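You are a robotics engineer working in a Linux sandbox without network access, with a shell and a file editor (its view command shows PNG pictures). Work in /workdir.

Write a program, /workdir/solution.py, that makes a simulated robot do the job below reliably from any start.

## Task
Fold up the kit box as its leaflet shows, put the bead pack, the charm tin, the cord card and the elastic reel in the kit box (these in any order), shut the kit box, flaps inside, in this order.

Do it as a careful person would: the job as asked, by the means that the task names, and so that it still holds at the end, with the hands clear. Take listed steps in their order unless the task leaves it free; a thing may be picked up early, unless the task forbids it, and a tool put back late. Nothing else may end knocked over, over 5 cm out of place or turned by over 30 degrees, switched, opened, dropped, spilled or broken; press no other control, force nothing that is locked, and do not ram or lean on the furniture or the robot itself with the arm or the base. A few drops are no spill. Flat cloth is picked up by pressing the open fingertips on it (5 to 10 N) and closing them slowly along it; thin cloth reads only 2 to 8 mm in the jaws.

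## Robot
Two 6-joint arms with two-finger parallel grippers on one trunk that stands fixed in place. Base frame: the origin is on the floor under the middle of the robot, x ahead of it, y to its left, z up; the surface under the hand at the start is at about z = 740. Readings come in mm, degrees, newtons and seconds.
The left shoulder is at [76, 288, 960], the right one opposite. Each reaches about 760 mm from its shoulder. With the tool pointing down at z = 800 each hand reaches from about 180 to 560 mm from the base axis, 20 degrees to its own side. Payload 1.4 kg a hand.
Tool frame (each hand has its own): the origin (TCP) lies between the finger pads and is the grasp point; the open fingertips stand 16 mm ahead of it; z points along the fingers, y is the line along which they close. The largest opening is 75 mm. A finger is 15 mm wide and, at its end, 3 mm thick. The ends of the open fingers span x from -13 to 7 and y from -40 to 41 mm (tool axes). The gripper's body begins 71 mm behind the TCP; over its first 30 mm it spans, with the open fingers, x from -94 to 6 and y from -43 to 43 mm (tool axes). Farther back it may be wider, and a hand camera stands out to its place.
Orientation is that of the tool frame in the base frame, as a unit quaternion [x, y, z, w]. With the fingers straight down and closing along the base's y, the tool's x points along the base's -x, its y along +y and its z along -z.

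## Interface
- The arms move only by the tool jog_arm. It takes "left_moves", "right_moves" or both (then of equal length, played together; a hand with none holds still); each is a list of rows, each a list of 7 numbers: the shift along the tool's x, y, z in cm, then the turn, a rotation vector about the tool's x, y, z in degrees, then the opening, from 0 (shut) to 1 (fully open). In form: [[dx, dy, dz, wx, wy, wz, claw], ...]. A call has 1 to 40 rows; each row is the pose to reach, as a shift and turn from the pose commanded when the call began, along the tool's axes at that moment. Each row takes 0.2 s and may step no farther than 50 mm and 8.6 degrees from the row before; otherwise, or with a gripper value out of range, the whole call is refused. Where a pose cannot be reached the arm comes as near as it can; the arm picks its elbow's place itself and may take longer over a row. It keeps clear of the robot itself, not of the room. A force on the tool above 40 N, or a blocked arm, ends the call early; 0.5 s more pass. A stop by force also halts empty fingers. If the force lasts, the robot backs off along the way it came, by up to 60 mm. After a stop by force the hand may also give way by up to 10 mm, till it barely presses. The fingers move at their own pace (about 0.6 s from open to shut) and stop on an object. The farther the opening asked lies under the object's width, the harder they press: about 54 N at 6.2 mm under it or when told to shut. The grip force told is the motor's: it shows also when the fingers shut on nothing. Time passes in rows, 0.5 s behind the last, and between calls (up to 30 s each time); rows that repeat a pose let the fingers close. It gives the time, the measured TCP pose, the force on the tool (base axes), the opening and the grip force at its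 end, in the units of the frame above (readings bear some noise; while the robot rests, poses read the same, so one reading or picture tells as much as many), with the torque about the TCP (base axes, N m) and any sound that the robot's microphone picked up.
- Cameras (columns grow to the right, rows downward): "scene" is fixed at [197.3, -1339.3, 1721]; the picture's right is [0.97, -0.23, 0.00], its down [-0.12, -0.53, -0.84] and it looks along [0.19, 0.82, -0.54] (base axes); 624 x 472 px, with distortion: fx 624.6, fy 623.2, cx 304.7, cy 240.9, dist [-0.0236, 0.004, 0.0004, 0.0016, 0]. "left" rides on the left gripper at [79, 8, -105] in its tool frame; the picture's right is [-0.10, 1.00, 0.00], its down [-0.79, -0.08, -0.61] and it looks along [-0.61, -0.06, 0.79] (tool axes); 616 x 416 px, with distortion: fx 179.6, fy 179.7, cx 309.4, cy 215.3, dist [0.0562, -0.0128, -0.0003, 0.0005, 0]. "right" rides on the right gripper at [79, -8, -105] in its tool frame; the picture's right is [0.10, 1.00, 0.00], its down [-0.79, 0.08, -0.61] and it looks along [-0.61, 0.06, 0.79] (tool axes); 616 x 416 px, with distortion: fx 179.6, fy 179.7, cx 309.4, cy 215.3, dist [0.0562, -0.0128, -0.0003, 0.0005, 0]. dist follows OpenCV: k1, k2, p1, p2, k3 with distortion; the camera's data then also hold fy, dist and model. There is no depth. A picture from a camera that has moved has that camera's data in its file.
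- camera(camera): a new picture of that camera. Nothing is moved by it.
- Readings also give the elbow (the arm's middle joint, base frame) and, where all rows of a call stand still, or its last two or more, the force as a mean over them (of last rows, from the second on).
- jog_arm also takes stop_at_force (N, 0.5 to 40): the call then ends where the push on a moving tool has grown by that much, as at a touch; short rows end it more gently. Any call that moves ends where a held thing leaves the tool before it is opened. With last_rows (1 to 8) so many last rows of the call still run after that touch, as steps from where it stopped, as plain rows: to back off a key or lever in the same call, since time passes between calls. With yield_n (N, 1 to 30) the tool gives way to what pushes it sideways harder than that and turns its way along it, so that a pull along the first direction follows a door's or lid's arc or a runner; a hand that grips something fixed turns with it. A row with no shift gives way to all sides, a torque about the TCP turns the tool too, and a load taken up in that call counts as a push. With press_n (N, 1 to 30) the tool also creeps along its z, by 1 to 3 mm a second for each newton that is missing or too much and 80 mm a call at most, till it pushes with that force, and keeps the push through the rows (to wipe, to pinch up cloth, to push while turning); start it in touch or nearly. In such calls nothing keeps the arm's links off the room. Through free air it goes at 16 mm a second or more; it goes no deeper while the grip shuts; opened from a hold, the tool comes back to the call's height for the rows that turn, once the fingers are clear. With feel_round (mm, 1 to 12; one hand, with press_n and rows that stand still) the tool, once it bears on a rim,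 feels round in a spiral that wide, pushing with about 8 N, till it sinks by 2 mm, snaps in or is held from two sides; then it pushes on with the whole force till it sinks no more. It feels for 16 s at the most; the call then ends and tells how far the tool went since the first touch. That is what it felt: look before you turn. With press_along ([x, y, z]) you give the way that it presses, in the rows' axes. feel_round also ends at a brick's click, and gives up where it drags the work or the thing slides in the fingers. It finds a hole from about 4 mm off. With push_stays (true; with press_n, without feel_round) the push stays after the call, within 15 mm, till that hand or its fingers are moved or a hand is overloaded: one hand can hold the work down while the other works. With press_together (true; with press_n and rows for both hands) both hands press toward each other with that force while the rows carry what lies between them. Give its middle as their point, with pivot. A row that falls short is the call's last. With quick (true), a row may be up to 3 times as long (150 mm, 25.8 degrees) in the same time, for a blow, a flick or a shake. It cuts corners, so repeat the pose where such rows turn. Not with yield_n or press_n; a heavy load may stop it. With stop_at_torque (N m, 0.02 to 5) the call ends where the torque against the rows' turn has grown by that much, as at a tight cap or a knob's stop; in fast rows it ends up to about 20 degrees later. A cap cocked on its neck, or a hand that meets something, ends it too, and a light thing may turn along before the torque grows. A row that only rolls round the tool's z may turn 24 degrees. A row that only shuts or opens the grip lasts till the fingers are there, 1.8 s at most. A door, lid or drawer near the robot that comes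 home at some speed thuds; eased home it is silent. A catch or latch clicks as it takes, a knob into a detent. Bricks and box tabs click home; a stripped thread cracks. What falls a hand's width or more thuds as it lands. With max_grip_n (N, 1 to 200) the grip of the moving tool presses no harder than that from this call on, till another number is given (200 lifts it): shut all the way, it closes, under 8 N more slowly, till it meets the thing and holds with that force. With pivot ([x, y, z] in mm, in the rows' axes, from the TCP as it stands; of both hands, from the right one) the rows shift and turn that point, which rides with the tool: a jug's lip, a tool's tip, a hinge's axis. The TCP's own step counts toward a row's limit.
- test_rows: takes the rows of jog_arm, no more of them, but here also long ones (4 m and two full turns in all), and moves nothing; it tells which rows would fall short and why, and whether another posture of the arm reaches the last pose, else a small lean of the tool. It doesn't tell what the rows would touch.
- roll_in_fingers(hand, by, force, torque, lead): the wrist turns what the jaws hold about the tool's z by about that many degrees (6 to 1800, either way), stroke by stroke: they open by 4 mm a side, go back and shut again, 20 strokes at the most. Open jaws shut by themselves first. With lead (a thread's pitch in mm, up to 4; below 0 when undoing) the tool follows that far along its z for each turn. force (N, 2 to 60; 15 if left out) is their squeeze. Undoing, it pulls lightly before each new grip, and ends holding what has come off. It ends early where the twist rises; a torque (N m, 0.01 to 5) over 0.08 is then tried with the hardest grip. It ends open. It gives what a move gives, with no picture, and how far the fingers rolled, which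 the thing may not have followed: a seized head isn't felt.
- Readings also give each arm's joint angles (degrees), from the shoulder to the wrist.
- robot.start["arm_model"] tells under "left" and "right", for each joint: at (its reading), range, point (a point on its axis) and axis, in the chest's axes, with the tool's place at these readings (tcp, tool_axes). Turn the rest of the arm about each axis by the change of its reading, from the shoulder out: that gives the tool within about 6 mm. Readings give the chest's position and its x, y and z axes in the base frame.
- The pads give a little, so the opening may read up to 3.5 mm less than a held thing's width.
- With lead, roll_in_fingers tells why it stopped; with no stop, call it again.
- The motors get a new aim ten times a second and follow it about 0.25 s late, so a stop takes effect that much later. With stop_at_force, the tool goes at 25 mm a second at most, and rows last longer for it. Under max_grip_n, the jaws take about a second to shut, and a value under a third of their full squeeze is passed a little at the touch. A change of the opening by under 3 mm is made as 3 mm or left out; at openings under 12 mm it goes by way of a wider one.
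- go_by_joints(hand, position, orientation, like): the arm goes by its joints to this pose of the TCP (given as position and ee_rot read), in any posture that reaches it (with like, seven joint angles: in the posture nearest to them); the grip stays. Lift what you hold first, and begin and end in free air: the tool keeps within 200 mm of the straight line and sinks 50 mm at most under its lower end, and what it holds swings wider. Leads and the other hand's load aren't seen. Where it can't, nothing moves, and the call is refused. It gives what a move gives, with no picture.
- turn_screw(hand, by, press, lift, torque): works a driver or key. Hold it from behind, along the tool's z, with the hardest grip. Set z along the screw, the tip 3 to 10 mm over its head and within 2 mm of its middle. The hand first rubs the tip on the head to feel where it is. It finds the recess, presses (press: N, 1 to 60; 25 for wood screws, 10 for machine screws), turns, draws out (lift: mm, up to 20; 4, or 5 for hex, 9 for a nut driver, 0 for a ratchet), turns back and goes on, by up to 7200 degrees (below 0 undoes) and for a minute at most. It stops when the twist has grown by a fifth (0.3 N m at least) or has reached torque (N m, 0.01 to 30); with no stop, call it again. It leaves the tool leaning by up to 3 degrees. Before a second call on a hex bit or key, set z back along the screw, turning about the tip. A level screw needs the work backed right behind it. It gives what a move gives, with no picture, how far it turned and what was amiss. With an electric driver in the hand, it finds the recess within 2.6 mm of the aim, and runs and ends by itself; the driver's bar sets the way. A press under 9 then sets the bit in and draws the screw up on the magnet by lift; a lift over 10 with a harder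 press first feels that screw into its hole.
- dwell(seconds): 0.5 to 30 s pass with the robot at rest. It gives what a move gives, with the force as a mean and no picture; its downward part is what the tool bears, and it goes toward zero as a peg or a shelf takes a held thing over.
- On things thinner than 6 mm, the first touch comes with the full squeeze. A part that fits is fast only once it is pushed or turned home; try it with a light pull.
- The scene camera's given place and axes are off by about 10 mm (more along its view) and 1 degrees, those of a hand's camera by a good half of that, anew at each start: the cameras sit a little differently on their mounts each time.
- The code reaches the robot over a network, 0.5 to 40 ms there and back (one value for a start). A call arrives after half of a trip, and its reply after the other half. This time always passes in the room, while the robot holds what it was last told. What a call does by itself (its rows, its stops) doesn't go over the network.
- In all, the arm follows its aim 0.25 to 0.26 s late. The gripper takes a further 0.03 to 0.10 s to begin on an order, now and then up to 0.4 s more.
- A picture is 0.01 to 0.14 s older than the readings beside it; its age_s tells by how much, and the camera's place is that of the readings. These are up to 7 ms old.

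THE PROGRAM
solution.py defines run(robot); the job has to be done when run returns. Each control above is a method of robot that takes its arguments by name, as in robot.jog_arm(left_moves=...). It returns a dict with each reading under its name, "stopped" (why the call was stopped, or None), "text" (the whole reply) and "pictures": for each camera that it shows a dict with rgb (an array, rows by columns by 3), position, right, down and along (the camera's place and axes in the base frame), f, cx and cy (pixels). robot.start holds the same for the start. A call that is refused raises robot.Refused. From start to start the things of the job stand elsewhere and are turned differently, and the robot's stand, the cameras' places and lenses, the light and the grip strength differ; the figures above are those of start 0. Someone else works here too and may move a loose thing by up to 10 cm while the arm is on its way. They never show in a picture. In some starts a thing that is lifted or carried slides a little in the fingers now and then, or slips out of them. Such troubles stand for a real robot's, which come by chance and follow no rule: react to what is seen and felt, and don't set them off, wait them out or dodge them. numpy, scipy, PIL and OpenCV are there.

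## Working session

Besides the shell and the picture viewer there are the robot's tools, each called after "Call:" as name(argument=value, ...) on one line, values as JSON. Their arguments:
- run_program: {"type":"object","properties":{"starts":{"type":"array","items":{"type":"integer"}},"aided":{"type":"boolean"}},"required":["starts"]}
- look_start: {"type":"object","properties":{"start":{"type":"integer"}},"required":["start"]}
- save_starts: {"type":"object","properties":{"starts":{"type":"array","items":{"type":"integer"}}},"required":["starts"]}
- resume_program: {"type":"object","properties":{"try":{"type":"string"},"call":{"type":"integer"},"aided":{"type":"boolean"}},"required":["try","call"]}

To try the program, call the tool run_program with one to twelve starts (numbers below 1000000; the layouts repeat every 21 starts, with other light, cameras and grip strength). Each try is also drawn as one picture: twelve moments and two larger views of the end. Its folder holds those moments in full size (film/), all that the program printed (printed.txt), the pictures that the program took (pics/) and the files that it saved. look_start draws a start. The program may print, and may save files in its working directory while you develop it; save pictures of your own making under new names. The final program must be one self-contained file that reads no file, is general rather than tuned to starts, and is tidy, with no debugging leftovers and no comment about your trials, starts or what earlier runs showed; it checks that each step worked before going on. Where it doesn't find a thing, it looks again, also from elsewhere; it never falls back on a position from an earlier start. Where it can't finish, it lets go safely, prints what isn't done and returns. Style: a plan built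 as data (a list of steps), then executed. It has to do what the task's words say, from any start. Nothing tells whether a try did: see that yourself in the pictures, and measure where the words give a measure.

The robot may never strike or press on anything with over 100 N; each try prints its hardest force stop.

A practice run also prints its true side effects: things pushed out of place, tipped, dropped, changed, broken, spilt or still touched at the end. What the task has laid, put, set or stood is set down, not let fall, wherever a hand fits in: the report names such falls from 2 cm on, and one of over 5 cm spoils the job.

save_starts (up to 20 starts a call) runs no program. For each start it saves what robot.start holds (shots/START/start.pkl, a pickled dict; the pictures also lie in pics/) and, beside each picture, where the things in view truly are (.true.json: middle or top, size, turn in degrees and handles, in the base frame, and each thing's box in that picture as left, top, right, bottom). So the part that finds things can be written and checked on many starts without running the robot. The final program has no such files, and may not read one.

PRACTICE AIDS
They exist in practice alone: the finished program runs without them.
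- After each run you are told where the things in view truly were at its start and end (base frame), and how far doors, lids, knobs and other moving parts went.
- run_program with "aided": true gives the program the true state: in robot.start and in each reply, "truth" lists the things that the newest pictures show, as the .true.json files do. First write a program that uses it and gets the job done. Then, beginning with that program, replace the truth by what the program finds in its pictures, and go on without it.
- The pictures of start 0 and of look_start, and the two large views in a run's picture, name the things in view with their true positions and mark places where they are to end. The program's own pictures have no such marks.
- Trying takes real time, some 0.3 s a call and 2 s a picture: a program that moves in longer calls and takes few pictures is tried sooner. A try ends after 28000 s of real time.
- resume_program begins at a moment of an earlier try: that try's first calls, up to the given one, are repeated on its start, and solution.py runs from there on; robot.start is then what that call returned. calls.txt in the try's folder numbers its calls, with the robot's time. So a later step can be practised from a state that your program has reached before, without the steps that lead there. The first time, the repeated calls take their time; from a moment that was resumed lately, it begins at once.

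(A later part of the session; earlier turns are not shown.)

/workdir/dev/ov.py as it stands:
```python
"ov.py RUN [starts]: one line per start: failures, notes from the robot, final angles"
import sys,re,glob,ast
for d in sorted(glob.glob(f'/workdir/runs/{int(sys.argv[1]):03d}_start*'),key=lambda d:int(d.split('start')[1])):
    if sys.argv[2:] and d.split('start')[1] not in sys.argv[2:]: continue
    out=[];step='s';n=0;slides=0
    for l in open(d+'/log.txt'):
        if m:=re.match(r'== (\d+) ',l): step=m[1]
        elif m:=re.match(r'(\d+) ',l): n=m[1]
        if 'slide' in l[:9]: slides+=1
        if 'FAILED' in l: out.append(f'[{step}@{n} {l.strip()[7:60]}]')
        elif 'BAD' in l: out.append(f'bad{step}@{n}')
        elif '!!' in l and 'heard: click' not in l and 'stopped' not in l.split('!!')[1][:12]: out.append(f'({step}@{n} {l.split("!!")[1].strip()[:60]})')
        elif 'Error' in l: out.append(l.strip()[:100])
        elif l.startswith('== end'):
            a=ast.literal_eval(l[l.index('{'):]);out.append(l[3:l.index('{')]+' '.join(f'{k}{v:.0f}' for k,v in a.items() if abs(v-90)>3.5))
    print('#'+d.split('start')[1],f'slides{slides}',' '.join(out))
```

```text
truly, parts that move: kit box left back ear turns from 90 (shut) to 0 (open) degrees: 0 at the start, -11.6 to 171.9 on the way, 77.2 at the end; kit box left lid wing turns from 90 (shut) to 0 (open) degrees: 0 at the start, 0 to 164.1 on the way, 98.1 at the end; kit box back wall turns from 90 (shut) to 0 (open) degrees: -0 at the start, -0.3 to 1.2 on the way, -0 at the end; kit box lid turns from 90 (shut) to 0 (open) degrees: -0 at the start, -0 to 0.9 on the way, 0 at the end; kit box left side turns from 90 (shut) to 0 (open) degrees: 0 at the start, 0 to 139.9 on the way, 89.8 at the end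; kit box lid flap turns from 90 (shut) to 0 (open) degrees: 0 at the start, 0 to 104.1 on the way, 56.9 at the end; kit box right lid wing turns from 90 (shut) to 0 (open) degrees: 0 at the start, 0 to 168.7 on the way, 101.4 at the end; kit box left front ear turns from 90 (shut) to 0 (open) degrees: -0 at the start, -11.6 to 165.1 on the way, 89.5 at the end
fold up the right side: it stands at 0 degrees
fold up the right wing: it stands at 84 degrees
fold up the right wing: it stands at 84 degrees
fold up the right wing: it stands at 84 degrees
fold up the right wing: it stands at 84 degrees
Giving up: 4 tries did not do it. Not done: fold up the right wing; raise the lid; put the bead pack in the bo

start 5: the program ran to its end; ended at 219 s after 161 calls; force stops 0; side effects: none; picture: runs/072_start5/film.png
truly, at the start (base frame, mm): kit box middle [463.0, 224.0, 741.0], turned -67.0 degrees; bead pack middle [336.0, -169.0, 754.0], turned -46.0 degrees; kit box inside top [464.0, 224.0, 743.0], turned -67.0 degrees; charm tin middle [386.0, -120.0, 754.0], turned -46.0 degrees; cord card middle [440.0, -69.0, 754.0], turned -46.0 degrees; elastic reel middle [495.0, -17.0, 754.0], turned -46.0 degrees; kit box inner wall middle [339.0, 170.0, 741.0], turned to 0.0 degrees (shut 90.0, open 0.0); kit box wall top middle [361.0, 180.0, 741.0], turned to -0.0 degrees (shut 90.0, open 0.0); kit box front wall middle [384.0, 190.0, 741.0], turned to -0.0 degrees (shut 90.0, open 0.0); kit box right front ear middle [429.0, 81.0, 741.0], turned to -0.0 degrees (shut 90.0, open 0.0); beige goods board middle [415.0, -93.0, 743.0], turned -46.0 degrees; kit box left front ear middle [336.0, 297.0, 741.0], turned to -0.0 degrees (shut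 90.0, open 0.0); kit box right side middle [510.0, 115.0, 741.0], turned to 0.0 degrees (shut 90.0, open 0.0); kit box left side middle [416.0, 332.0, 741.0], turned to 0.0 degrees (shut 90.0, open 0.0); kit box back wall middle [542.0, 258.0, 741.0], turned to -0.0 degrees (shut 90.0, open 0.0); kit box right back ear middle [588.0, 149.0, 741.0], turned to 0.0 degrees (shut 90.0, open 0.0)
truly, at the end (base frame, mm): kit box middle [371.0, 246.0, 742.0], turned -111.0 degrees; bead pack middle [336.0, -169.0, 754.0], turned -46.0 degrees; kit box inside top [372.0, 246.0, 743.0], turned -111.0 degrees; charm tin middle [386.0, -120.0, 754.0], turned -46.0 degrees; cord card middle [440.0, -69.0, 754.0], turned -46.0 degrees; elastic reel middle [495.0, -17.0, 754.0], turned -46.0 degrees; kit box left back ear middle [456.0, 295.0, 767.0], turned to 88.1 degrees (shut 90.0, open 0.0); kit box right side middle [335.0, 155.0, 763.0], turned to 85.5 degrees (shut 90.0, open 0.0); kit box left side middle [407.0, 340.0, 763.0], turned to 79.5 degrees (shut 90.0, open 0.0); kit box back wall middle [450.0, 215.0, 742.0], turned to 0.0 degrees (shut 90.0, open 0.0); beige goods board middle [415.0, -93.0, 743.0], turned -46.0 degrees; kit box right back ear middle [412.0, 120.0, 763.0], turned to -8.6 degrees (shut 90.0, open 0.0); kit box front wall middle [291.0, 278.0, 742.0], turned to 0.0 degrees (shut 90.0, open 0.0); kit box right front ear middle [252.0, 183.0, 763.0], turned to -8.7 degrees (shut 90.0, open 0.0); kit box left front ear middle [327.0, 375.0, 762.0], turned to -7.7 degrees (shut 90.0, open 0.0); kit box wall top middle [268.0, 287.0, 742.0], turned to -0.0 degrees (shut 90.0, open 0.0)
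truly, parts that move: kit box inner wall turns from 90 (shut) to 0 (open) degrees: 0 at the start, 0 to 0 on the way, -0 at the end; kit box wall top turns from 90 (shut) to 0 (open) degrees: -0 at the start, -0 to -0 on the way, -0 at the end; kit box front wall turns from 90 (shut) to 0 (open) degrees: -0 at the start, -0 to 0.4 on the way, 0 at the end; kit box right front ear turns from 90 (shut) to 0 (open) degrees: -0 at the start, -22.4 to 0.4 on the way, -8.7 at the end; kit box left front ear turns from 90 (shut) to 0 (open) degrees: -0 at the start, -21.4 to -0 on the way, -7.7 at the end; kit box right side turns from 90 (shut) to 0 (open) degrees: 0 at the start, 0 to 144 on the way, 85.5 at the end; kit box left side turns from 90 (shut) to 0 (open) degrees: 0 at the start, 0 to 143.6 on the way, 79.5 at the end; kit box back wall turns from 90 (shut) to 0 (open) degrees: -0 at the start, -0.2 to -0 on the way, 0 at the end
fold in the left front ear: the box is not where it was
fold in the left front ear: the box is not to be seen
fold in the left front ear: the box is not where it was
fold in the left front ear: the box is not where it was
Giving up: 4 tries did not do it. Not done: fold in the left front ear; fold in the right back ear; fold in th

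start 6: the program ran to its end; ended at 832 s after 583 calls; force stops 0; side effects: kit board was pushed out of place; picture: runs/072_start6/film.png
truly, at the start (base frame, mm): kit box middle [435.0, 186.0, 741.0], turned -88.0 degrees; bead pack middle [442.0, -32.0, 754.0], turned -121.0 degrees; kit box inside top [436.0, 186.0, 743.0], turned -88.0 degrees; charm tin middle [502.0, -68.0, 754.0], turned -121.0 degrees; cord card middle [566.0, -107.0, 754.0], turned -121.0 degrees; elastic reel middle [630.0, -147.0, 754.0], turned -121.0 degrees; kit box inner wall middle [300.0, 182.0, 741.0], turned to 0.0 degrees (shut 90.0, open 0.0); kit box wall top middle [324.0, 183.0, 741.0], turned to -0.0 degrees (shut 90.0, open 0.0); kit box front wall middle [349.0, 184.0, 741.0], turned to -0.0 degrees (shut 90.0, open 0.0); kit box right front ear middle [350.0, 66.0, 741.0], turned to -0.0 degrees (shut 90.0, open 0.0); kit box left front ear middle [344.0, 302.0, 741.0], turned to -0.0 degrees (shut 90.0, open 0.0); kit box right side middle [438.0, 68.0, 741.0], turned to 0.0 degrees (shut 90.0, open 0.0); kit box left side middle [431.0, 304.0, 741.0], turned to 0.0 degrees (shut 90.0, open 0.0); beige goods board middle [536.0, -89.0, 743.0], turned -121.0 degrees; kit box back wall middle [520.0, 189.0, 741.0], turned to -0.0 degrees (shut 90.0, open 0.0); kit box right back ear middle [523.0, 71.0, 741.0], turned to 0.0 degrees (shut 90.0, open 0.0)
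truly, at the end (base frame, mm): kit box middle [365.0, 146.0, 741.0], turned 2.0 degrees; bead pack middle [323.0, 120.0, 751.0], turned 2.0 degrees; kit box inside top [365.0, 148.0, 743.0], turned 2.0 degrees; charm tin middle [531.0, -112.0, 754.0], turned -113.0 degrees; cord card middle [402.0, 121.0, 751.0], turned 1.0 degrees; elastic reel middle [673.0, -182.0, 754.0], turned -120.0 degrees; kit box lid flap middle [358.0, 323.0, 867.0], turned to 52.8 degrees (shut 90.0, open 0.0); kit box lid middle [360.0, 288.0, 806.0], turned to 21.4 degrees (shut 90.0, open 0.0); kit box left lid wing middle [270.0, 274.0, 818.0], turned to 96.7 degrees (shut 90.0, open 0.0); kit box right lid wing middle [449.0, 281.0, 818.0], turned to 99.4 degrees (shut 90.0, open 0.0); kit box back wall middle [362.0, 230.0, 751.0], turned to 27.3 degrees (shut 90.0, open 0.0); kit box left back ear middle [290.0, 206.0, 764.0], turned to 86.8 degrees (shut 90.0, open 0.0); beige goods board middle [579.0, -129.0, 743.0], turned -120.0 degrees; kit box right back ear middle [435.0, 211.0, 763.0], turned to 88.0 degrees (shut 90.0, open 0.0); kit box left side middle [268.0, 143.0, 763.0], turned to 88.4 degrees (shut 90.0, open 0.0); kit box right side middle [462.0, 150.0, 763.0], turned to 88.6 degrees (shut 90.0, open 0.0)
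truly, parts that move: kit box inner wall turns from 90 (shut) to 0 (open) degrees: 0 at the start, 0 to 110 on the way, 98.3 at the end; kit box wall top turns from 90 (shut) to 0 (open) degrees: -0 at the start, -0 to 98.5 on the way, 80.7 at the end; kit box front wall turns from 90 (shut) to 0 (open) degrees: -0 at the start, -0 to 91.3 on the way, 89.4 at the end; kit box right front ear turns from 90 (shut) to 0 (open) degrees: -0 at the start, -23.1 to 162.9 on the way, 89.5 at the end; kit box left front ear turns from 90 (shut) to 0 (open) degrees: -0 at the start, -27.9 to 164.7 on the way, 89.9 at the end; kit box right side turns from 90 (shut) to 0 (open) degrees: 0 at the start, 0 to 144.3 on the way, 88.6 at the end; kit box left side turns from 90 (shut) to 0 (open) degrees: 0 at the start, 0 to 146.4 on the way, 88.4 at the end; kit box back wall turns from 90 (shut) to 0 (open) degrees: -0 at the start, -0.3 to 62.2 on the way, 27.3 at the end
fold in the left back ear: it stands at 16 degrees
fold up the left wing: it stands at 0 degrees
put the bead pack in the box: it has been moved
put the cord card in the box: it has been moved
put the charm tin in the box: it has been moved
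the left arm is out of step: it found no way there; nothing moved
put the charm tin in the box: a pose was out of reach
put the charm tin in the box: a pose was out of reach
put the charm tin in the box: a pose was out of reach
Giving up: 4 tries did not do it. Not done: put the charm tin in the box; put the elastic reel in the box; shu

start 7: the program ran to its end; ended at 938 s after 666 calls; force stops 0; side effects: none; picture: runs/072_start7/film.png
truly, at the start (base frame, mm): kit box middle [494.0, 216.0, 741.0], turned -81.0 degrees; bead pack middle [606.0, -111.0, 754.0], turned 59.0 degrees; kit box inside top [495.0, 216.0, 743.0], turned -81.0 degrees; charm tin middle [546.0, -74.0, 754.0], turned 59.0 degrees; cord card middle [482.0, -35.0, 754.0], turned 59.0 degrees; elastic reel middle [418.0, 4.0, 754.0], turned 59.0 degrees; kit box inner wall middle [360.0, 195.0, 741.0], turned to -0.0 degrees (shut 90.0, open 0.0); kit box wall top middle [384.0, 199.0, 741.0], turned to -0.0 degrees (shut 90.0, open 0.0); kit box front wall middle [409.0, 203.0, 741.0], turned to -0.0 degrees (shut 90.0, open 0.0); kit box right front ear middle [426.0, 86.0, 741.0], turned to -0.0 degrees (shut 90.0, open 0.0); kit box left front ear middle [388.0, 319.0, 741.0], turned to -0.0 degrees (shut 90.0, open 0.0); kit box right side middle [512.0, 100.0, 741.0], turned to 0.0 degrees (shut 90.0, open 0.0); beige goods board middle [512.0, -53.0, 743.0], turned 59.0 degrees; kit box left side middle [475.0, 333.0, 741.0], turned to 0.0 degrees (shut 90.0, open 0.0); kit box back wall middle [578.0, 230.0, 741.0], turned to -0.0 degrees (shut 90.0, open 0.0); kit box right back ear middle [596.0, 113.0, 741.0], turned to 0.0 degrees (shut 90.0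, open 0.0)
truly, at the end (base frame, mm): kit box middle [438.0, 139.0, 741.0], turned -10.0 degrees; kit box inside top [438.0, 140.0, 743.0], turned -10.0 degrees; kit box lid middle [439.0, 145.0, 781.0], turned to 95.8 degrees (shut 90.0, open 0.0); kit box wall top middle [428.0, 78.0, 785.0], turned to 84.4 degrees (shut 90.0, open 0.0); kit box front wall middle [427.0, 75.0, 763.0], turned to 89.3 degrees (shut 90.0, open 0.0); kit box inner wall middle [429.0, 82.0, 764.0], turned to 94.6 degrees (shut 90.0, open 0.0); kit box lid flap middle [429.0, 87.0, 761.0], turned to 83.7 degrees (shut 90.0, open 0.0); kit box back wall middle [449.0, 203.0, 763.0], turned to 87.4 degrees (shut 90.0, open 0.0); kit box left front ear middle [360.0, 90.0, 763.0], turned to 89.6 degrees (shut 90.0, open 0.0); kit box left back ear middle [377.0, 211.0, 763.0], turned to 89.4 degrees (shut 90.0, open 0.0); kit box left lid wing middle [350.0, 159.0, 765.0], turned to 97.6 degrees (shut 90.0, open 0.0); kit box left side middle [343.0, 155.0, 763.0], turned to 90.2 degrees (shut 90.0, open 0.0); kit box right side middle [533.0, 122.0, 763.0], turned to 89.7 degrees (shut 90.0, open 0.0); beige goods board middle [507.0, -80.0, 743.0], turned 68.0 degrees
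truly, parts that move: kit box inner wall turns from 90 (shut) to 0 (open) degrees: -0 at the start, -0 to 109.7 on the way, 94.6 at the end; kit box wall top turns from 90 (shut) to 0 (open) degrees: -0 at the start, -0 to 97.8 on the way, 84.4 at the end; kit box front wall turns from 90 (shut) to 0 (open) degrees: -0 at the start, -0 to 91.6 on the way, 89.3 at the end; kit box right front ear turns from 90 (shut) to 0 (open) degrees: -0 at the start, -8.3 to 167.1 on the way, 89.5 at the end; kit box left front ear turns from 90 (shut) to 0 (open) degrees: -0 at the start, -9.7 to 170.5 on the way, 89.6 at the end; kit box right side turns from 90 (shut) to 0 (open) degrees: 0 at the start, 0 to 138.3 on the way, 89.7 at the end; kit box left side turns from 90 (shut) to 0 (open) degrees: 0 at the start, 0 to 139 on the way, 90.2 at the end; kit box back wall turns from 90 (shut) to 0 (open) degrees: -0 at the start, -0.4 to 90.6 on the way, 87.4 at the end
fold in the left front ear: it stands at 16 degrees
fold in the left front ear: stopped in row 3 (right hand): the arm was blocked (hand on something outside); th
the left arm is out of step: it found no way there; nothing moved
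the right arm is out of step: it found no way there; nothing moved
fold in the left front ear: it stands at 0 degrees
fold in the right front ear: it stands at 16 degrees
fold in the right front ear: it stands at 8 degrees
fold in the right front ear: it stands at 8 degrees
put the elastic reel in the box: it has been moved

start 8: the program ran to its end; ended at 725 s after 481 calls; force stops 0; side effects: none; picture: runs/072_start8/film.png
truly, at the start (base frame, mm): kit box middle [482.0, 84.0, 741.0], turned -111.0 degrees; bead pack middle [452.0, -125.0, 754.0], turned -101.0 degrees; kit box inside top [484.0, 84.0, 743.0], turned -111.0 degrees; charm tin middle [521.0, -138.0, 754.0], turned -101.0 degrees; cord card middle [594.0, -153.0, 754.0], turned -101.0 degrees; elastic reel middle [668.0, -167.0, 754.0], turned -101.0 degrees; kit box inner wall middle [357.0, 134.0, 741.0], turned to 0.0 degrees (shut 90.0, open 0.0); kit box wall top middle [379.0, 125.0, 741.0], turned to -0.0 degrees (shut 90.0, open 0.0); kit box front wall middle [402.0, 116.0, 741.0], turned to -0.0 degrees (shut 90.0, open 0.0); kit box right front ear middle [358.0, 6.0, 741.0], turned to -0.0 degrees (shut 90.0, open 0.0); kit box left front ear middle [443.0, 226.0, 741.0], turned to -0.0 degrees (shut 90.0, open 0.0); kit box right side middle [439.0, -26.0, 741.0], turned to 0.0 degrees (shut 90.0, open 0.0); kit box left side middle [525.0, 195.0, 741.0], turned to 0.0 degrees (shut 90.0, open 0.0); kit box back wall middle [562.0, 53.0, 741.0], turned to -0.0 degrees (shut 90.0, open 0.0); kit box right back ear middle [519.0, -56.0, 741.0], turned to 0.0 degrees (shut 90.0, open 0.0); kit box left back ear middle [605.0, 163.0, 741.0], turned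 to 0.0 degrees (shut 90.0, open 0.0)
truly, at the end (base frame, mm): kit box middle [367.0, 145.0, 741.0], turned 6.0 degrees; kit box inside top [367.0, 147.0, 743.0], turned 6.0 degrees; kit box wall top middle [373.0, 84.0, 785.0], turned to 86.8 degrees (shut 90.0, open 0.0); kit box lid middle [366.0, 152.0, 781.0], turned to 95.8 degrees (shut 90.0, open 0.0); kit box front wall middle [374.0, 81.0, 763.0], turned to 89.3 degrees (shut 90.0, open 0.0); kit box inner wall middle [373.0, 88.0, 764.0], turned to 92.3 degrees (shut 90.0, open 0.0); kit box lid flap middle [372.0, 92.0, 761.0], turned to 83.7 degrees (shut 90.0, open 0.0); kit box back wall middle [361.0, 210.0, 763.0], turned to 87.4 degrees (shut 90.0, open 0.0); kit box left front ear middle [304.0, 77.0, 763.0], turned to 89.5 degrees (shut 90.0, open 0.0); kit box left lid wing middle [277.0, 141.0, 765.0], turned to 97.2 degrees (shut 90.0, open 0.0); kit box left back ear middle [289.0, 198.0, 763.0], turned to 89.3 degrees (shut 90.0, open 0.0); kit box left side middle [271.0, 135.0, 763.0], turned to 89.7 degrees (shut 90.0, open 0.0); kit box right side middle [463.0, 154.0, 763.0], turned to 91.0 degrees (shut 90.0, open 0.0); beige goods board middle [561.0, -146.0, 743.0], turned -101.0 degrees
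truly, parts that move: kit box inner wall turns from 90 (shut) to 0 (open) degrees: 0 at the start, 0 to 109.8 on the way, 92.3 at the end; kit box wall top turns from 90 (shut) to 0 (open) degrees: -0 at the start, -0 to 98.6 on the way, 86.8 at the end; kit box front wall turns from 90 (shut) to 0 (open) degrees: -0 at the start, -0 to 90.8 on the way, 89.3 at the end; kit box right front ear turns from 90 (shut) to 0 (open) degrees: -0 at the start, -23.2 to 164.4 on the way, 89.6 at the end; kit box left front ear turns from 90 (shut) to 0 (open) degrees: -0 at the start, -13.5 to 165.5 on the way, 89.5 at the end; kit box right side turns from 90 (shut) to 0 (open) degrees: 0 at the start, 0 to 144.3 on the way, 91 at the end; kit box left side turns from 90 (shut) to 0 (open) degrees: 0 at the start, 0 to 140.8 on the way, 89.7 at the end; kit box back wall turns from 90 (shut) to 0 (open) degrees: -0 at the start, -0.3 to 90.6 on the way, 87.4 at the end

start 10: the program ran to its end; ended at 861 s after 604 calls; force stops 1, the hardest at 40 N; side effects: none; picture: runs/072_start10/film.png
truly, at the start (base frame, mm): kit box middle [438.0, 17.0, 741.0], turned -75.0 degrees; bead pack middle [389.0, -201.0, 754.0], turned -85.0 degrees; kit box inside top [440.0, 17.0, 743.0], turned -75.0 degrees; charm tin middle [459.0, -195.0, 754.0], turned -85.0 degrees; cord card middle [534.0, -189.0, 754.0], turned -85.0 degrees; elastic reel middle [609.0, -183.0, 754.0], turned -85.0 degrees; kit box left front ear middle [323.0, 108.0, 741.0], turned to -0.0 degrees (shut 90.0, open 0.0); kit box inner wall middle [308.0, -18.0, 741.0], turned to -0.0 degrees (shut 90.0, open 0.0); kit box wall top middle [331.0, -12.0, 741.0], turned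 to -0.0 degrees (shut 90.0, open 0.0); kit box front wall middle [355.0, -5.0, 741.0], turned to -0.0 degrees (shut 90.0, open 0.0); kit box left side middle [408.0, 131.0, 741.0], turned to 0.0 degrees (shut 90.0, open 0.0); kit box right front ear middle [384.0, -120.0, 741.0], turned to -0.0 degrees (shut 90.0, open 0.0); beige goods board middle [499.0, -192.0, 743.0], turned -85.0 degrees; kit box right side middle [469.0, -97.0, 741.0], turned to 0.0 degrees (shut 90.0, open 0.0); kit box left back ear middle [490.0, 153.0, 741.0], turned to 0.0 degrees (shut 90.0, open 0.0); kit box back wall middle [521.0, 39.0, 741.0], turned to -0.0 degrees (shut 90.0, open 0.0)
truly, at the end (base frame, mm): kit box inside top [420.0, 65.0, 743.0], turned 3.0 degrees; kit box lid middle [420.0, 70.0, 781.0], turned to 95.6 degrees (shut 90.0, open 0.0); kit box wall top middle [423.0, 2.0, 785.0], turned to 85.4 degrees (shut 90.0, open 0.0); kit box front wall middle [423.0, -1.0, 763.0], turned to 89.3 degrees (shut 90.0, open 0.0); kit box inner wall middle [423.0, 6.0, 764.0], turned to 93.6 degrees (shut 90.0, open 0.0); kit box lid flap middle [423.0, 10.0, 761.0], turned to 83.9 degrees (shut 90.0, open 0.0); kit box back wall middle [417.0, 128.0, 763.0], turned to 87.4 degrees (shut 90.0, open 0.0); kit box left back ear middle [345.0, 120.0, 763.0], turned to 89.4 degrees (shut 90.0, open 0.0); kit box left lid wing middle [331.0, 64.0, 766.0], turned to 100.2 degrees (shut 90.0, open 0.0); kit box right side middle [517.0, 68.0, 763.0], turned to 89.7 degrees (shut 90.0, open 0.0); kit box left side middle [324.0, 58.0, 763.0], turned to 89.8 degrees (shut 90.0, open 0.0); beige goods board middle [499.0, -192.0, 743.0], turned -85.0 degrees
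truly, parts that move: kit box left front ear turns from 90 (shut) to 0 (open) degrees: -0 at the start, -10.9 to 165 on the way, 89.5 at the end; kit box inner wall turns from 90 (shut) to 0 (open) degrees: -0 at the start, -0 to 111.1 on the way, 93.6 at the end; kit box wall top turns from 90 (shut) to 0 (open) degrees: -0 at the start, -0 to 97.9 on the way, 85.4 at the end; kit box front wall turns from 90 (shut) to 0 (open) degrees: -0 at the start, -0 to 91 on the way, 89.3 at the end; kit box left side turns from 90 (shut) to 0 (open) degrees: 0 at the start, 0 to 139.5 on the way, 89.8 at the end; kit box right front ear turns from 90 (shut) to 0 (open) degrees: -0 at the start, -17.3 to 166.4 on the way, 89.5 at the end; kit box right side turns from 90 (shut) to 0 (open) degrees: 0 at the start, 0 to 142.1 on the way, 89.7 at the end; kit box left back ear turns from 90 (shut) to 0 (open) degrees: 0 at the start, -10.8 to 171.4 on the way, 89.4 at the end
fold in the right front ear: it stands at 8 degrees
fold in the right front ear: a pose was out of reach
fold in the right front ear: it stands at 16 degrees
raise and lock the front wall: stopped in row 6 (left hand): the force on the tool passed its limit at 40 N (t

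start 12: the program ran to its end; ended at 720 s after 492 calls; force stops 0; side effects: none; picture: runs/072_start12/film.png
truly, at the start (base frame, mm): kit box middle [458.0, 167.0, 741.0], turned -115.0 degrees; bead pack middle [364.0, -68.0, 754.0], turned -134.0 degrees; kit box inside top [459.0, 166.0, 743.0], turned -115.0 degrees; charm tin middle [414.0, -117.0, 754.0], turned -134.0 degrees; cord card middle [468.0, -169.0, 754.0], turned -134.0 degrees; elastic reel middle [522.0, -221.0, 754.0], turned -134.0 degrees; beige goods board middle [443.0, -145.0, 743.0], turned -134.0 degrees; kit box right front ear middle [329.0, 97.0, 741.0], turned to -0.0 degrees (shut 90.0, open 0.0); kit box right side middle [408.0, 60.0, 741.0], turned to 0.0 degrees (shut 90.0, open 0.0); kit box inner wall middle [335.0, 223.0, 741.0], turned to -0.0 degrees (shut 90.0, open 0.0); kit box wall top middle [357.0, 213.0, 741.0], turned to -0.0 degrees (shut 90.0, open 0.0); kit box front wall middle [380.0, 203.0, 741.0], turned to -0.0 degrees (shut 90.0, open 0.0); kit box right back ear middle [486.0, 24.0, 741.0], turned to 0.0 degrees (shut 90.0, open 0.0); kit box back wall middle [536.0, 131.0, 741.0], turned to -0.0 degrees (shut 90.0, open 0.0); kit box left front ear middle [427.0, 311.0, 741.0], turned to -0.0 degrees (shut 90.0, open 0.0); kit box right lid wing middle [566.0, -2.0, 741.0], turned to 0.0 degrees (shut 90.0, open 0.0)
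truly, at the end (base frame, mm): kit box middle [409.0, 119.0, 741.0], turned -3.0 degrees; bead pack middle [361.0, 95.0, 751.0], turned 176.0 degrees; kit box inside top [409.0, 120.0, 743.0], turned -3.0 degrees; charm tin middle [367.0, 147.0, 751.0], turned -137.0 degrees; cord card middle [448.0, 96.0, 751.0], turned -4.0 degrees; elastic reel middle [522.0, -221.0, 754.0], turned -134.0 degrees; kit box lid flap middle [419.0, 310.0, 856.0], turned to 53.9 degrees (shut 90.0, open 0.0); kit box left lid wing middle [326.0, 261.0, 818.0], turned to 94.1 degrees (shut 90.0, open 0.0); kit box lid middle [417.0, 264.0, 803.0], turned to 0.3 degrees (shut 90.0, open 0.0); kit box right lid wing middle [506.0, 252.0, 818.0], turned to 99.0 degrees (shut 90.0, open 0.0); kit box left back ear middle [340.0, 184.0, 764.0], turned to 86.9 degrees (shut 90.0, open 0.0); kit box back wall middle [413.0, 200.0, 755.0], turned to 37.1 degrees (shut 90.0, open 0.0); beige goods board middle [443.0, -145.0, 743.0], turned -134.0 degrees; kit box left side middle [312.0, 124.0, 763.0], turned to 88.5 degrees (shut 90.0, open 0.0); kit box right back ear middle [484.0, 176.0, 763.0], turned to 88.6 degrees (shut 90.0, open 0.0); kit box wall top middle [406.0, 58.0, 785.0], turned to 80.6 degrees (shut 90.0, open 0.0)
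truly, parts that move: kit box right front ear turns from 90 (shut) to 0 (open) degrees: -0 at the start, -22.7 to 166.1 on the way, 89.5 at the end; kit box right side turns from 90 (shut) to 0 (open) degrees: 0 at the start, 0 to 144.1 on the way, 89.8 at the end; kit box inner wall turns from 90 (shut) to 0 (open) degrees: -0 at the start, -0 to 110.7 on the way, 98.3 at the end; kit box wall top turns from 90 (shut) to 0 (open) degrees: -0 at the start, -0 to 98 on the way, 80.6 at the end; kit box front wall turns from 90 (shut) to 0 (open) degrees: -0 at the start, -0 to 90.7 on the way, 89.4 at the end; kit box right back ear turns from 90 (shut) to 0 (open) degrees: 0 at the start, -22.7 to 172 on the way, 88.6 at the end; kit box back wall turns from 90 (shut) to 0 (open) degrees: -0 at the start, -0.2 to 77.9 on the way, 37.1 at the end; kit box left front ear turns from 90 (shut) to 0 (open) degrees: -0 at the start, -24.2 to 161.5 on the way, 89.9 at the end
fold in the left front ear: it stands at 0 degrees
put the elastic reel in the box: it is gone
put the elastic reel in the box: it is gone
put the elastic reel in the box: it is gone
put the elastic reel in the box: it is gone
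Giving up: 4 tries did not do it. Not done: put the elastic reel in the box; shut the box.

start 14: the program ran to its end; ended at 811 s after 555 calls; force stops 0; side effects: none; picture: runs/072_start14/film.png
truly, at the start (base frame, mm): kit box middle [441.0, 53.0, 741.0], turned 6.0 degrees; bead pack middle [613.0, -202.0, 754.0], turned 93.0 degrees; kit box inside top [441.0, 54.0, 743.0], turned 6.0 degrees; charm tin middle [543.0, -206.0, 754.0], turned 93.0 degrees; cord card middle [468.0, -210.0, 754.0], turned 93.0 degrees; elastic reel middle [393.0, -215.0, 754.0], turned 93.0 degrees; kit box left side middle [323.0, 40.0, 741.0], turned to 0.0 degrees (shut 90.0, open 0.0); kit box left back ear middle [315.0, 125.0, 741.0], turned to 0.0 degrees (shut 90.0, open 0.0); kit box left front ear middle [333.0, -47.0, 741.0], turned to -0.0 degrees (shut 90.0, open 0.0); kit box left lid wing middle [316.0, 209.0, 741.0], turned to 0.0 degrees (shut 90.0, open 0.0); kit box back wall middle [432.0, 138.0, 741.0], turned to -0.0 degrees (shut 90.0, open 0.0); kit box front wall middle [450.0, -33.0, 741.0], turned to -0.0 degrees (shut 90.0, open 0.0); beige goods board middle [503.0, -208.0, 743.0], turned 93.0 degrees; kit box wall top middle [452.0, -58.0, 741.0], turned to -0.0 degrees (shut 90.0, open 0.0); kit box inner wall middle [455.0, -82.0, 741.0], turned to 0.0 degrees (shut 90.0, open 0.0); kit box lid middle [423.0, 218.0, 741.0], turned to -0.0 degrees (shut 90.0, open 0.0)
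truly, at the end (base frame, mm): kit box middle [418.0, 13.0, 741.0], turned -25.0 degrees; kit box inside top [419.0, 14.0, 743.0], turned -25.0 degrees; kit box lid middle [421.0, 19.0, 782.0], turned to 95.1 degrees (shut 90.0, open 0.0); kit box wall top middle [392.0, -43.0, 785.0], turned to 82.7 degrees (shut 90.0, open 0.0); kit box front wall middle [391.0, -46.0, 763.0], turned to 89.4 degrees (shut 90.0, open 0.0); kit box inner wall middle [394.0, -39.0, 764.0], turned to 96.8 degrees (shut 90.0, open 0.0); kit box back wall middle [446.0, 71.0, 763.0], turned to 87.2 degrees (shut 90.0, open 0.0); kit box lid flap middle [396.0, -35.0, 762.0], turned to 83.8 degrees (shut 90.0, open 0.0); kit box left back ear middle [379.0, 99.0, 763.0], turned to 89.3 degrees (shut 90.0, open 0.0); kit box left lid wing middle [338.0, 56.0, 766.0], turned to 92.1 degrees (shut 90.0, open 0.0); kit box left front ear middle [329.0, -13.0, 763.0], turned to 89.5 degrees (shut 90.0, open 0.0); kit box left side middle [331.0, 54.0, 763.0], turned to 89.7 degrees (shut 90.0, open 0.0); kit box right side middle [506.0, -29.0, 763.0], turned to 89.6 degrees (shut 90.0, open 0.0); beige goods board middle [504.0, -208.0, 743.0], turned 93.0 degrees
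truly, parts that move: kit box left side turns from 90 (shut) to 0 (open) degrees: 0 at the start, 0 to 142.8 on the way, 89.7 at the end; kit box left back ear turns from 90 (shut) to 0 (open) degrees: 0 at the start, -19.2 to 172 on the way, 89.3 at the end; kit box left front ear turns from 90 (shut) to 0 (open) degrees: -0 at the start, -19.2 to 164.3 on the way, 89.5 at the end; kit box left lid wing turns from 90 (shut) to 0 (open) degrees: 0 at the start, 0 to 155.2 on the way, 92.1 at the end; kit box back wall turns from 90 (shut) to 0 (open) degrees: -0 at the start, -0.2 to 90.6 on the way, 87.2 at the end; kit box front wall turns from 90 (shut) to 0 (open) degrees: -0 at the start, -0 to 90.7 on the way, 89.4 at the end; kit box wall top turns from 90 (shut) to 0 (open) degrees: -0 at the start, -0 to 97.8 on the way, 82.7 at the end; kit box inner wall turns from 90 (shut) to 0 (open) degrees: 0 at the start, 0 to 110.1 on the way, 96.8 at the end
put the charm tin in the box: it has been moved
put the elastic reel in the box: the box is not where it was
shut the box: stopped in row 2 (right hand): the arm was blocked (hand on something outside); the commanded po
```

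```bash
cd /workdir
python3 dev/ov.py 72 | sed -E 's/stopped in row [0-9]+ //g; s/the arm was blocked[^]]*/blocked/g' | cut -c1-900
```

```text
#1 slides4 bad2@99 bad2@99 bad2@99 bad2@99 bad2@99 [2@102 the box is not where it was] bad2@110 bad2@110 bad2@110 bad2@110 bad2@110 [2@113 the box is not where it was] bad2@121 bad2@121 bad2@121 bad2@121 bad2@121 [2@124 the box is not where it was] bad2@132 bad2@132 bad2@132 bad2@132 bad2@132 [2@134 the box is not where it was] [2@134 4 tries did not do it] end @139 201s real 535s wt0 fw0 iw0 rfe-1 RS84 lfe-1 LS82 bw-0 rbe-1 rw0 lbe-1 lid0 lw0
#3 slides7 [2@136 (right hand): blocked] [2@151 (right hand): blocked] [2@167 (right hand): blocked] bad4@227 [4@227 it stands at 56 degrees] [10@477 (right hand): blocked] [10@493 (right hand): blocked] [10@518 (right hand): blocked] [10@534 (right hand): blocked] [10@534 4 tries did not do it] end @538 771s real 2178s lbe78 lw96 bw-0 lid0 wt81 iw98 flap58 rw98 rbe86
#4 slides4 [1@111 it stands at 0 degrees] [9@414 it stands at 84 degrees] [9@451 it stands at 84 degrees] [9@488 it stands at 84 degrees] [9@526 it stands at 84 degrees] [9@526 4 tries did not do it] end @532 836s real 2372s lbe77 lw98 bw-0 lid0 flap57 rw101 wt82 iw97
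#5 slides4 bad3@122 bad3@122 bad3@122 bad3@122 bad3@122 [3@124 the box is not where it was] bad3@129 bad3@129 bad3@129 bad3@129 bad3@129 bad3@132 bad3@132 bad3@132 bad3@132 bad3@135 bad3@135 bad3@135 bad3@135 [3@135 the box is not to be seen] bad3@143 bad3@143 bad3@143 bad3@143 bad3@143 [3@145 the box is not where it was] bad3@150 bad3@153 bad3@153 bad3@153 bad3@153 bad3@153 [3@156 the box is not where it was] [3@156 4 tries did not do it] end @161 219s real 582s iw-0 wt-0 fw0 rfe-9 lfe-8 RS86 LS80 bw0 rbe-9 lw0 lid-0 rw0 flap0
#6 slides5 [2@131 it stands at 16 degrees] [8@338 it stands at 0 degrees] [11@437 it has been moved] [12@463 it has been moved] [13@489 it has been moved] (13@510 right hand OOR: row 1 (row 1: the arm would meet the other a) [13@511 a pose was out of reach] (13@540 right hand OOR: row 1 (row 1: the arm would meet the other a) [13@542 a pose was out of reach] (13@570 right hand OOR: row 1 (row 1: the arm would meet the other a) [13@572 a pose was out of reach] [13@578 4 tries did not do it] end @582 832s real 2298s iw98 wt81 bw27 lid21 lw97 rw99 flap53
#7 slides9 [3@144 it stands at 16 degrees] bad3@159 bad3@159 bad3@159 bad3@159 bad3@159 [3@171 (right hand): blocked] [3@189 it stands at 0 degrees] [5@249 it stands at 16 degrees] [5@268 it stands at 8 degrees] [5@289 it stands at 8 degrees] [14@595 it has been moved] end @664 938s real 2661s iw95 wt84 lw98 lid96 rw100 flap84
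#8 slides4 (10@364 the right forearm leant on something, up to 12 N) (10@365 the right forearm leant on something, up to 11 N) (10@366 the right forearm leant on something, up to 9 N) end @481 725s real 2051s rw100 lw97 lid96 flap84
#10 slides4 [5@192 it stands at 8 degrees] (5@205 left hand OOR: row 2 (row 2: the arm would meet the other ar) [5@207 a pose was out of reach] [5@227 it stands at 16 degrees] [6@285 (left hand): the force on the tool p] (10@488 the right forearm leant on something, up to 9 N) (10@489 the right forearm leant on something, up to 7 N) (10@490 the right forearm leant on something, up to 5 N) end @604 861s real 2528s iw94 wt85 lw101 lid96 rw98 flap84
#12 slides4 [3@158 it stands at 0 degrees] [14@445 it is gone] [14@460 it is gone] [14@474 it is gone] [14@487 it is gone] [14@487 4 tries did not do it] end @492 720s real 1923s iw98 wt81 bw37 rw99 lw94 lid0 flap54
#14 slides5 (10@366 the right forearm leant on something, up to 11 N) (10@367 the right forearm leant on something, up to 13 N) (10@368 the right forearm leant on something, up to 10 N) (10@369 the right forearm leant on something, up to 10 N) [13@410 it has been moved] bad14@444 bad14@444 bad14@444 bad14@444 bad14@444 [14@447 the box is not where it was] [15@512 (right hand): blocked] end @555 811s real 2223s wt83 iw97 lid95 flap84 rw99
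```

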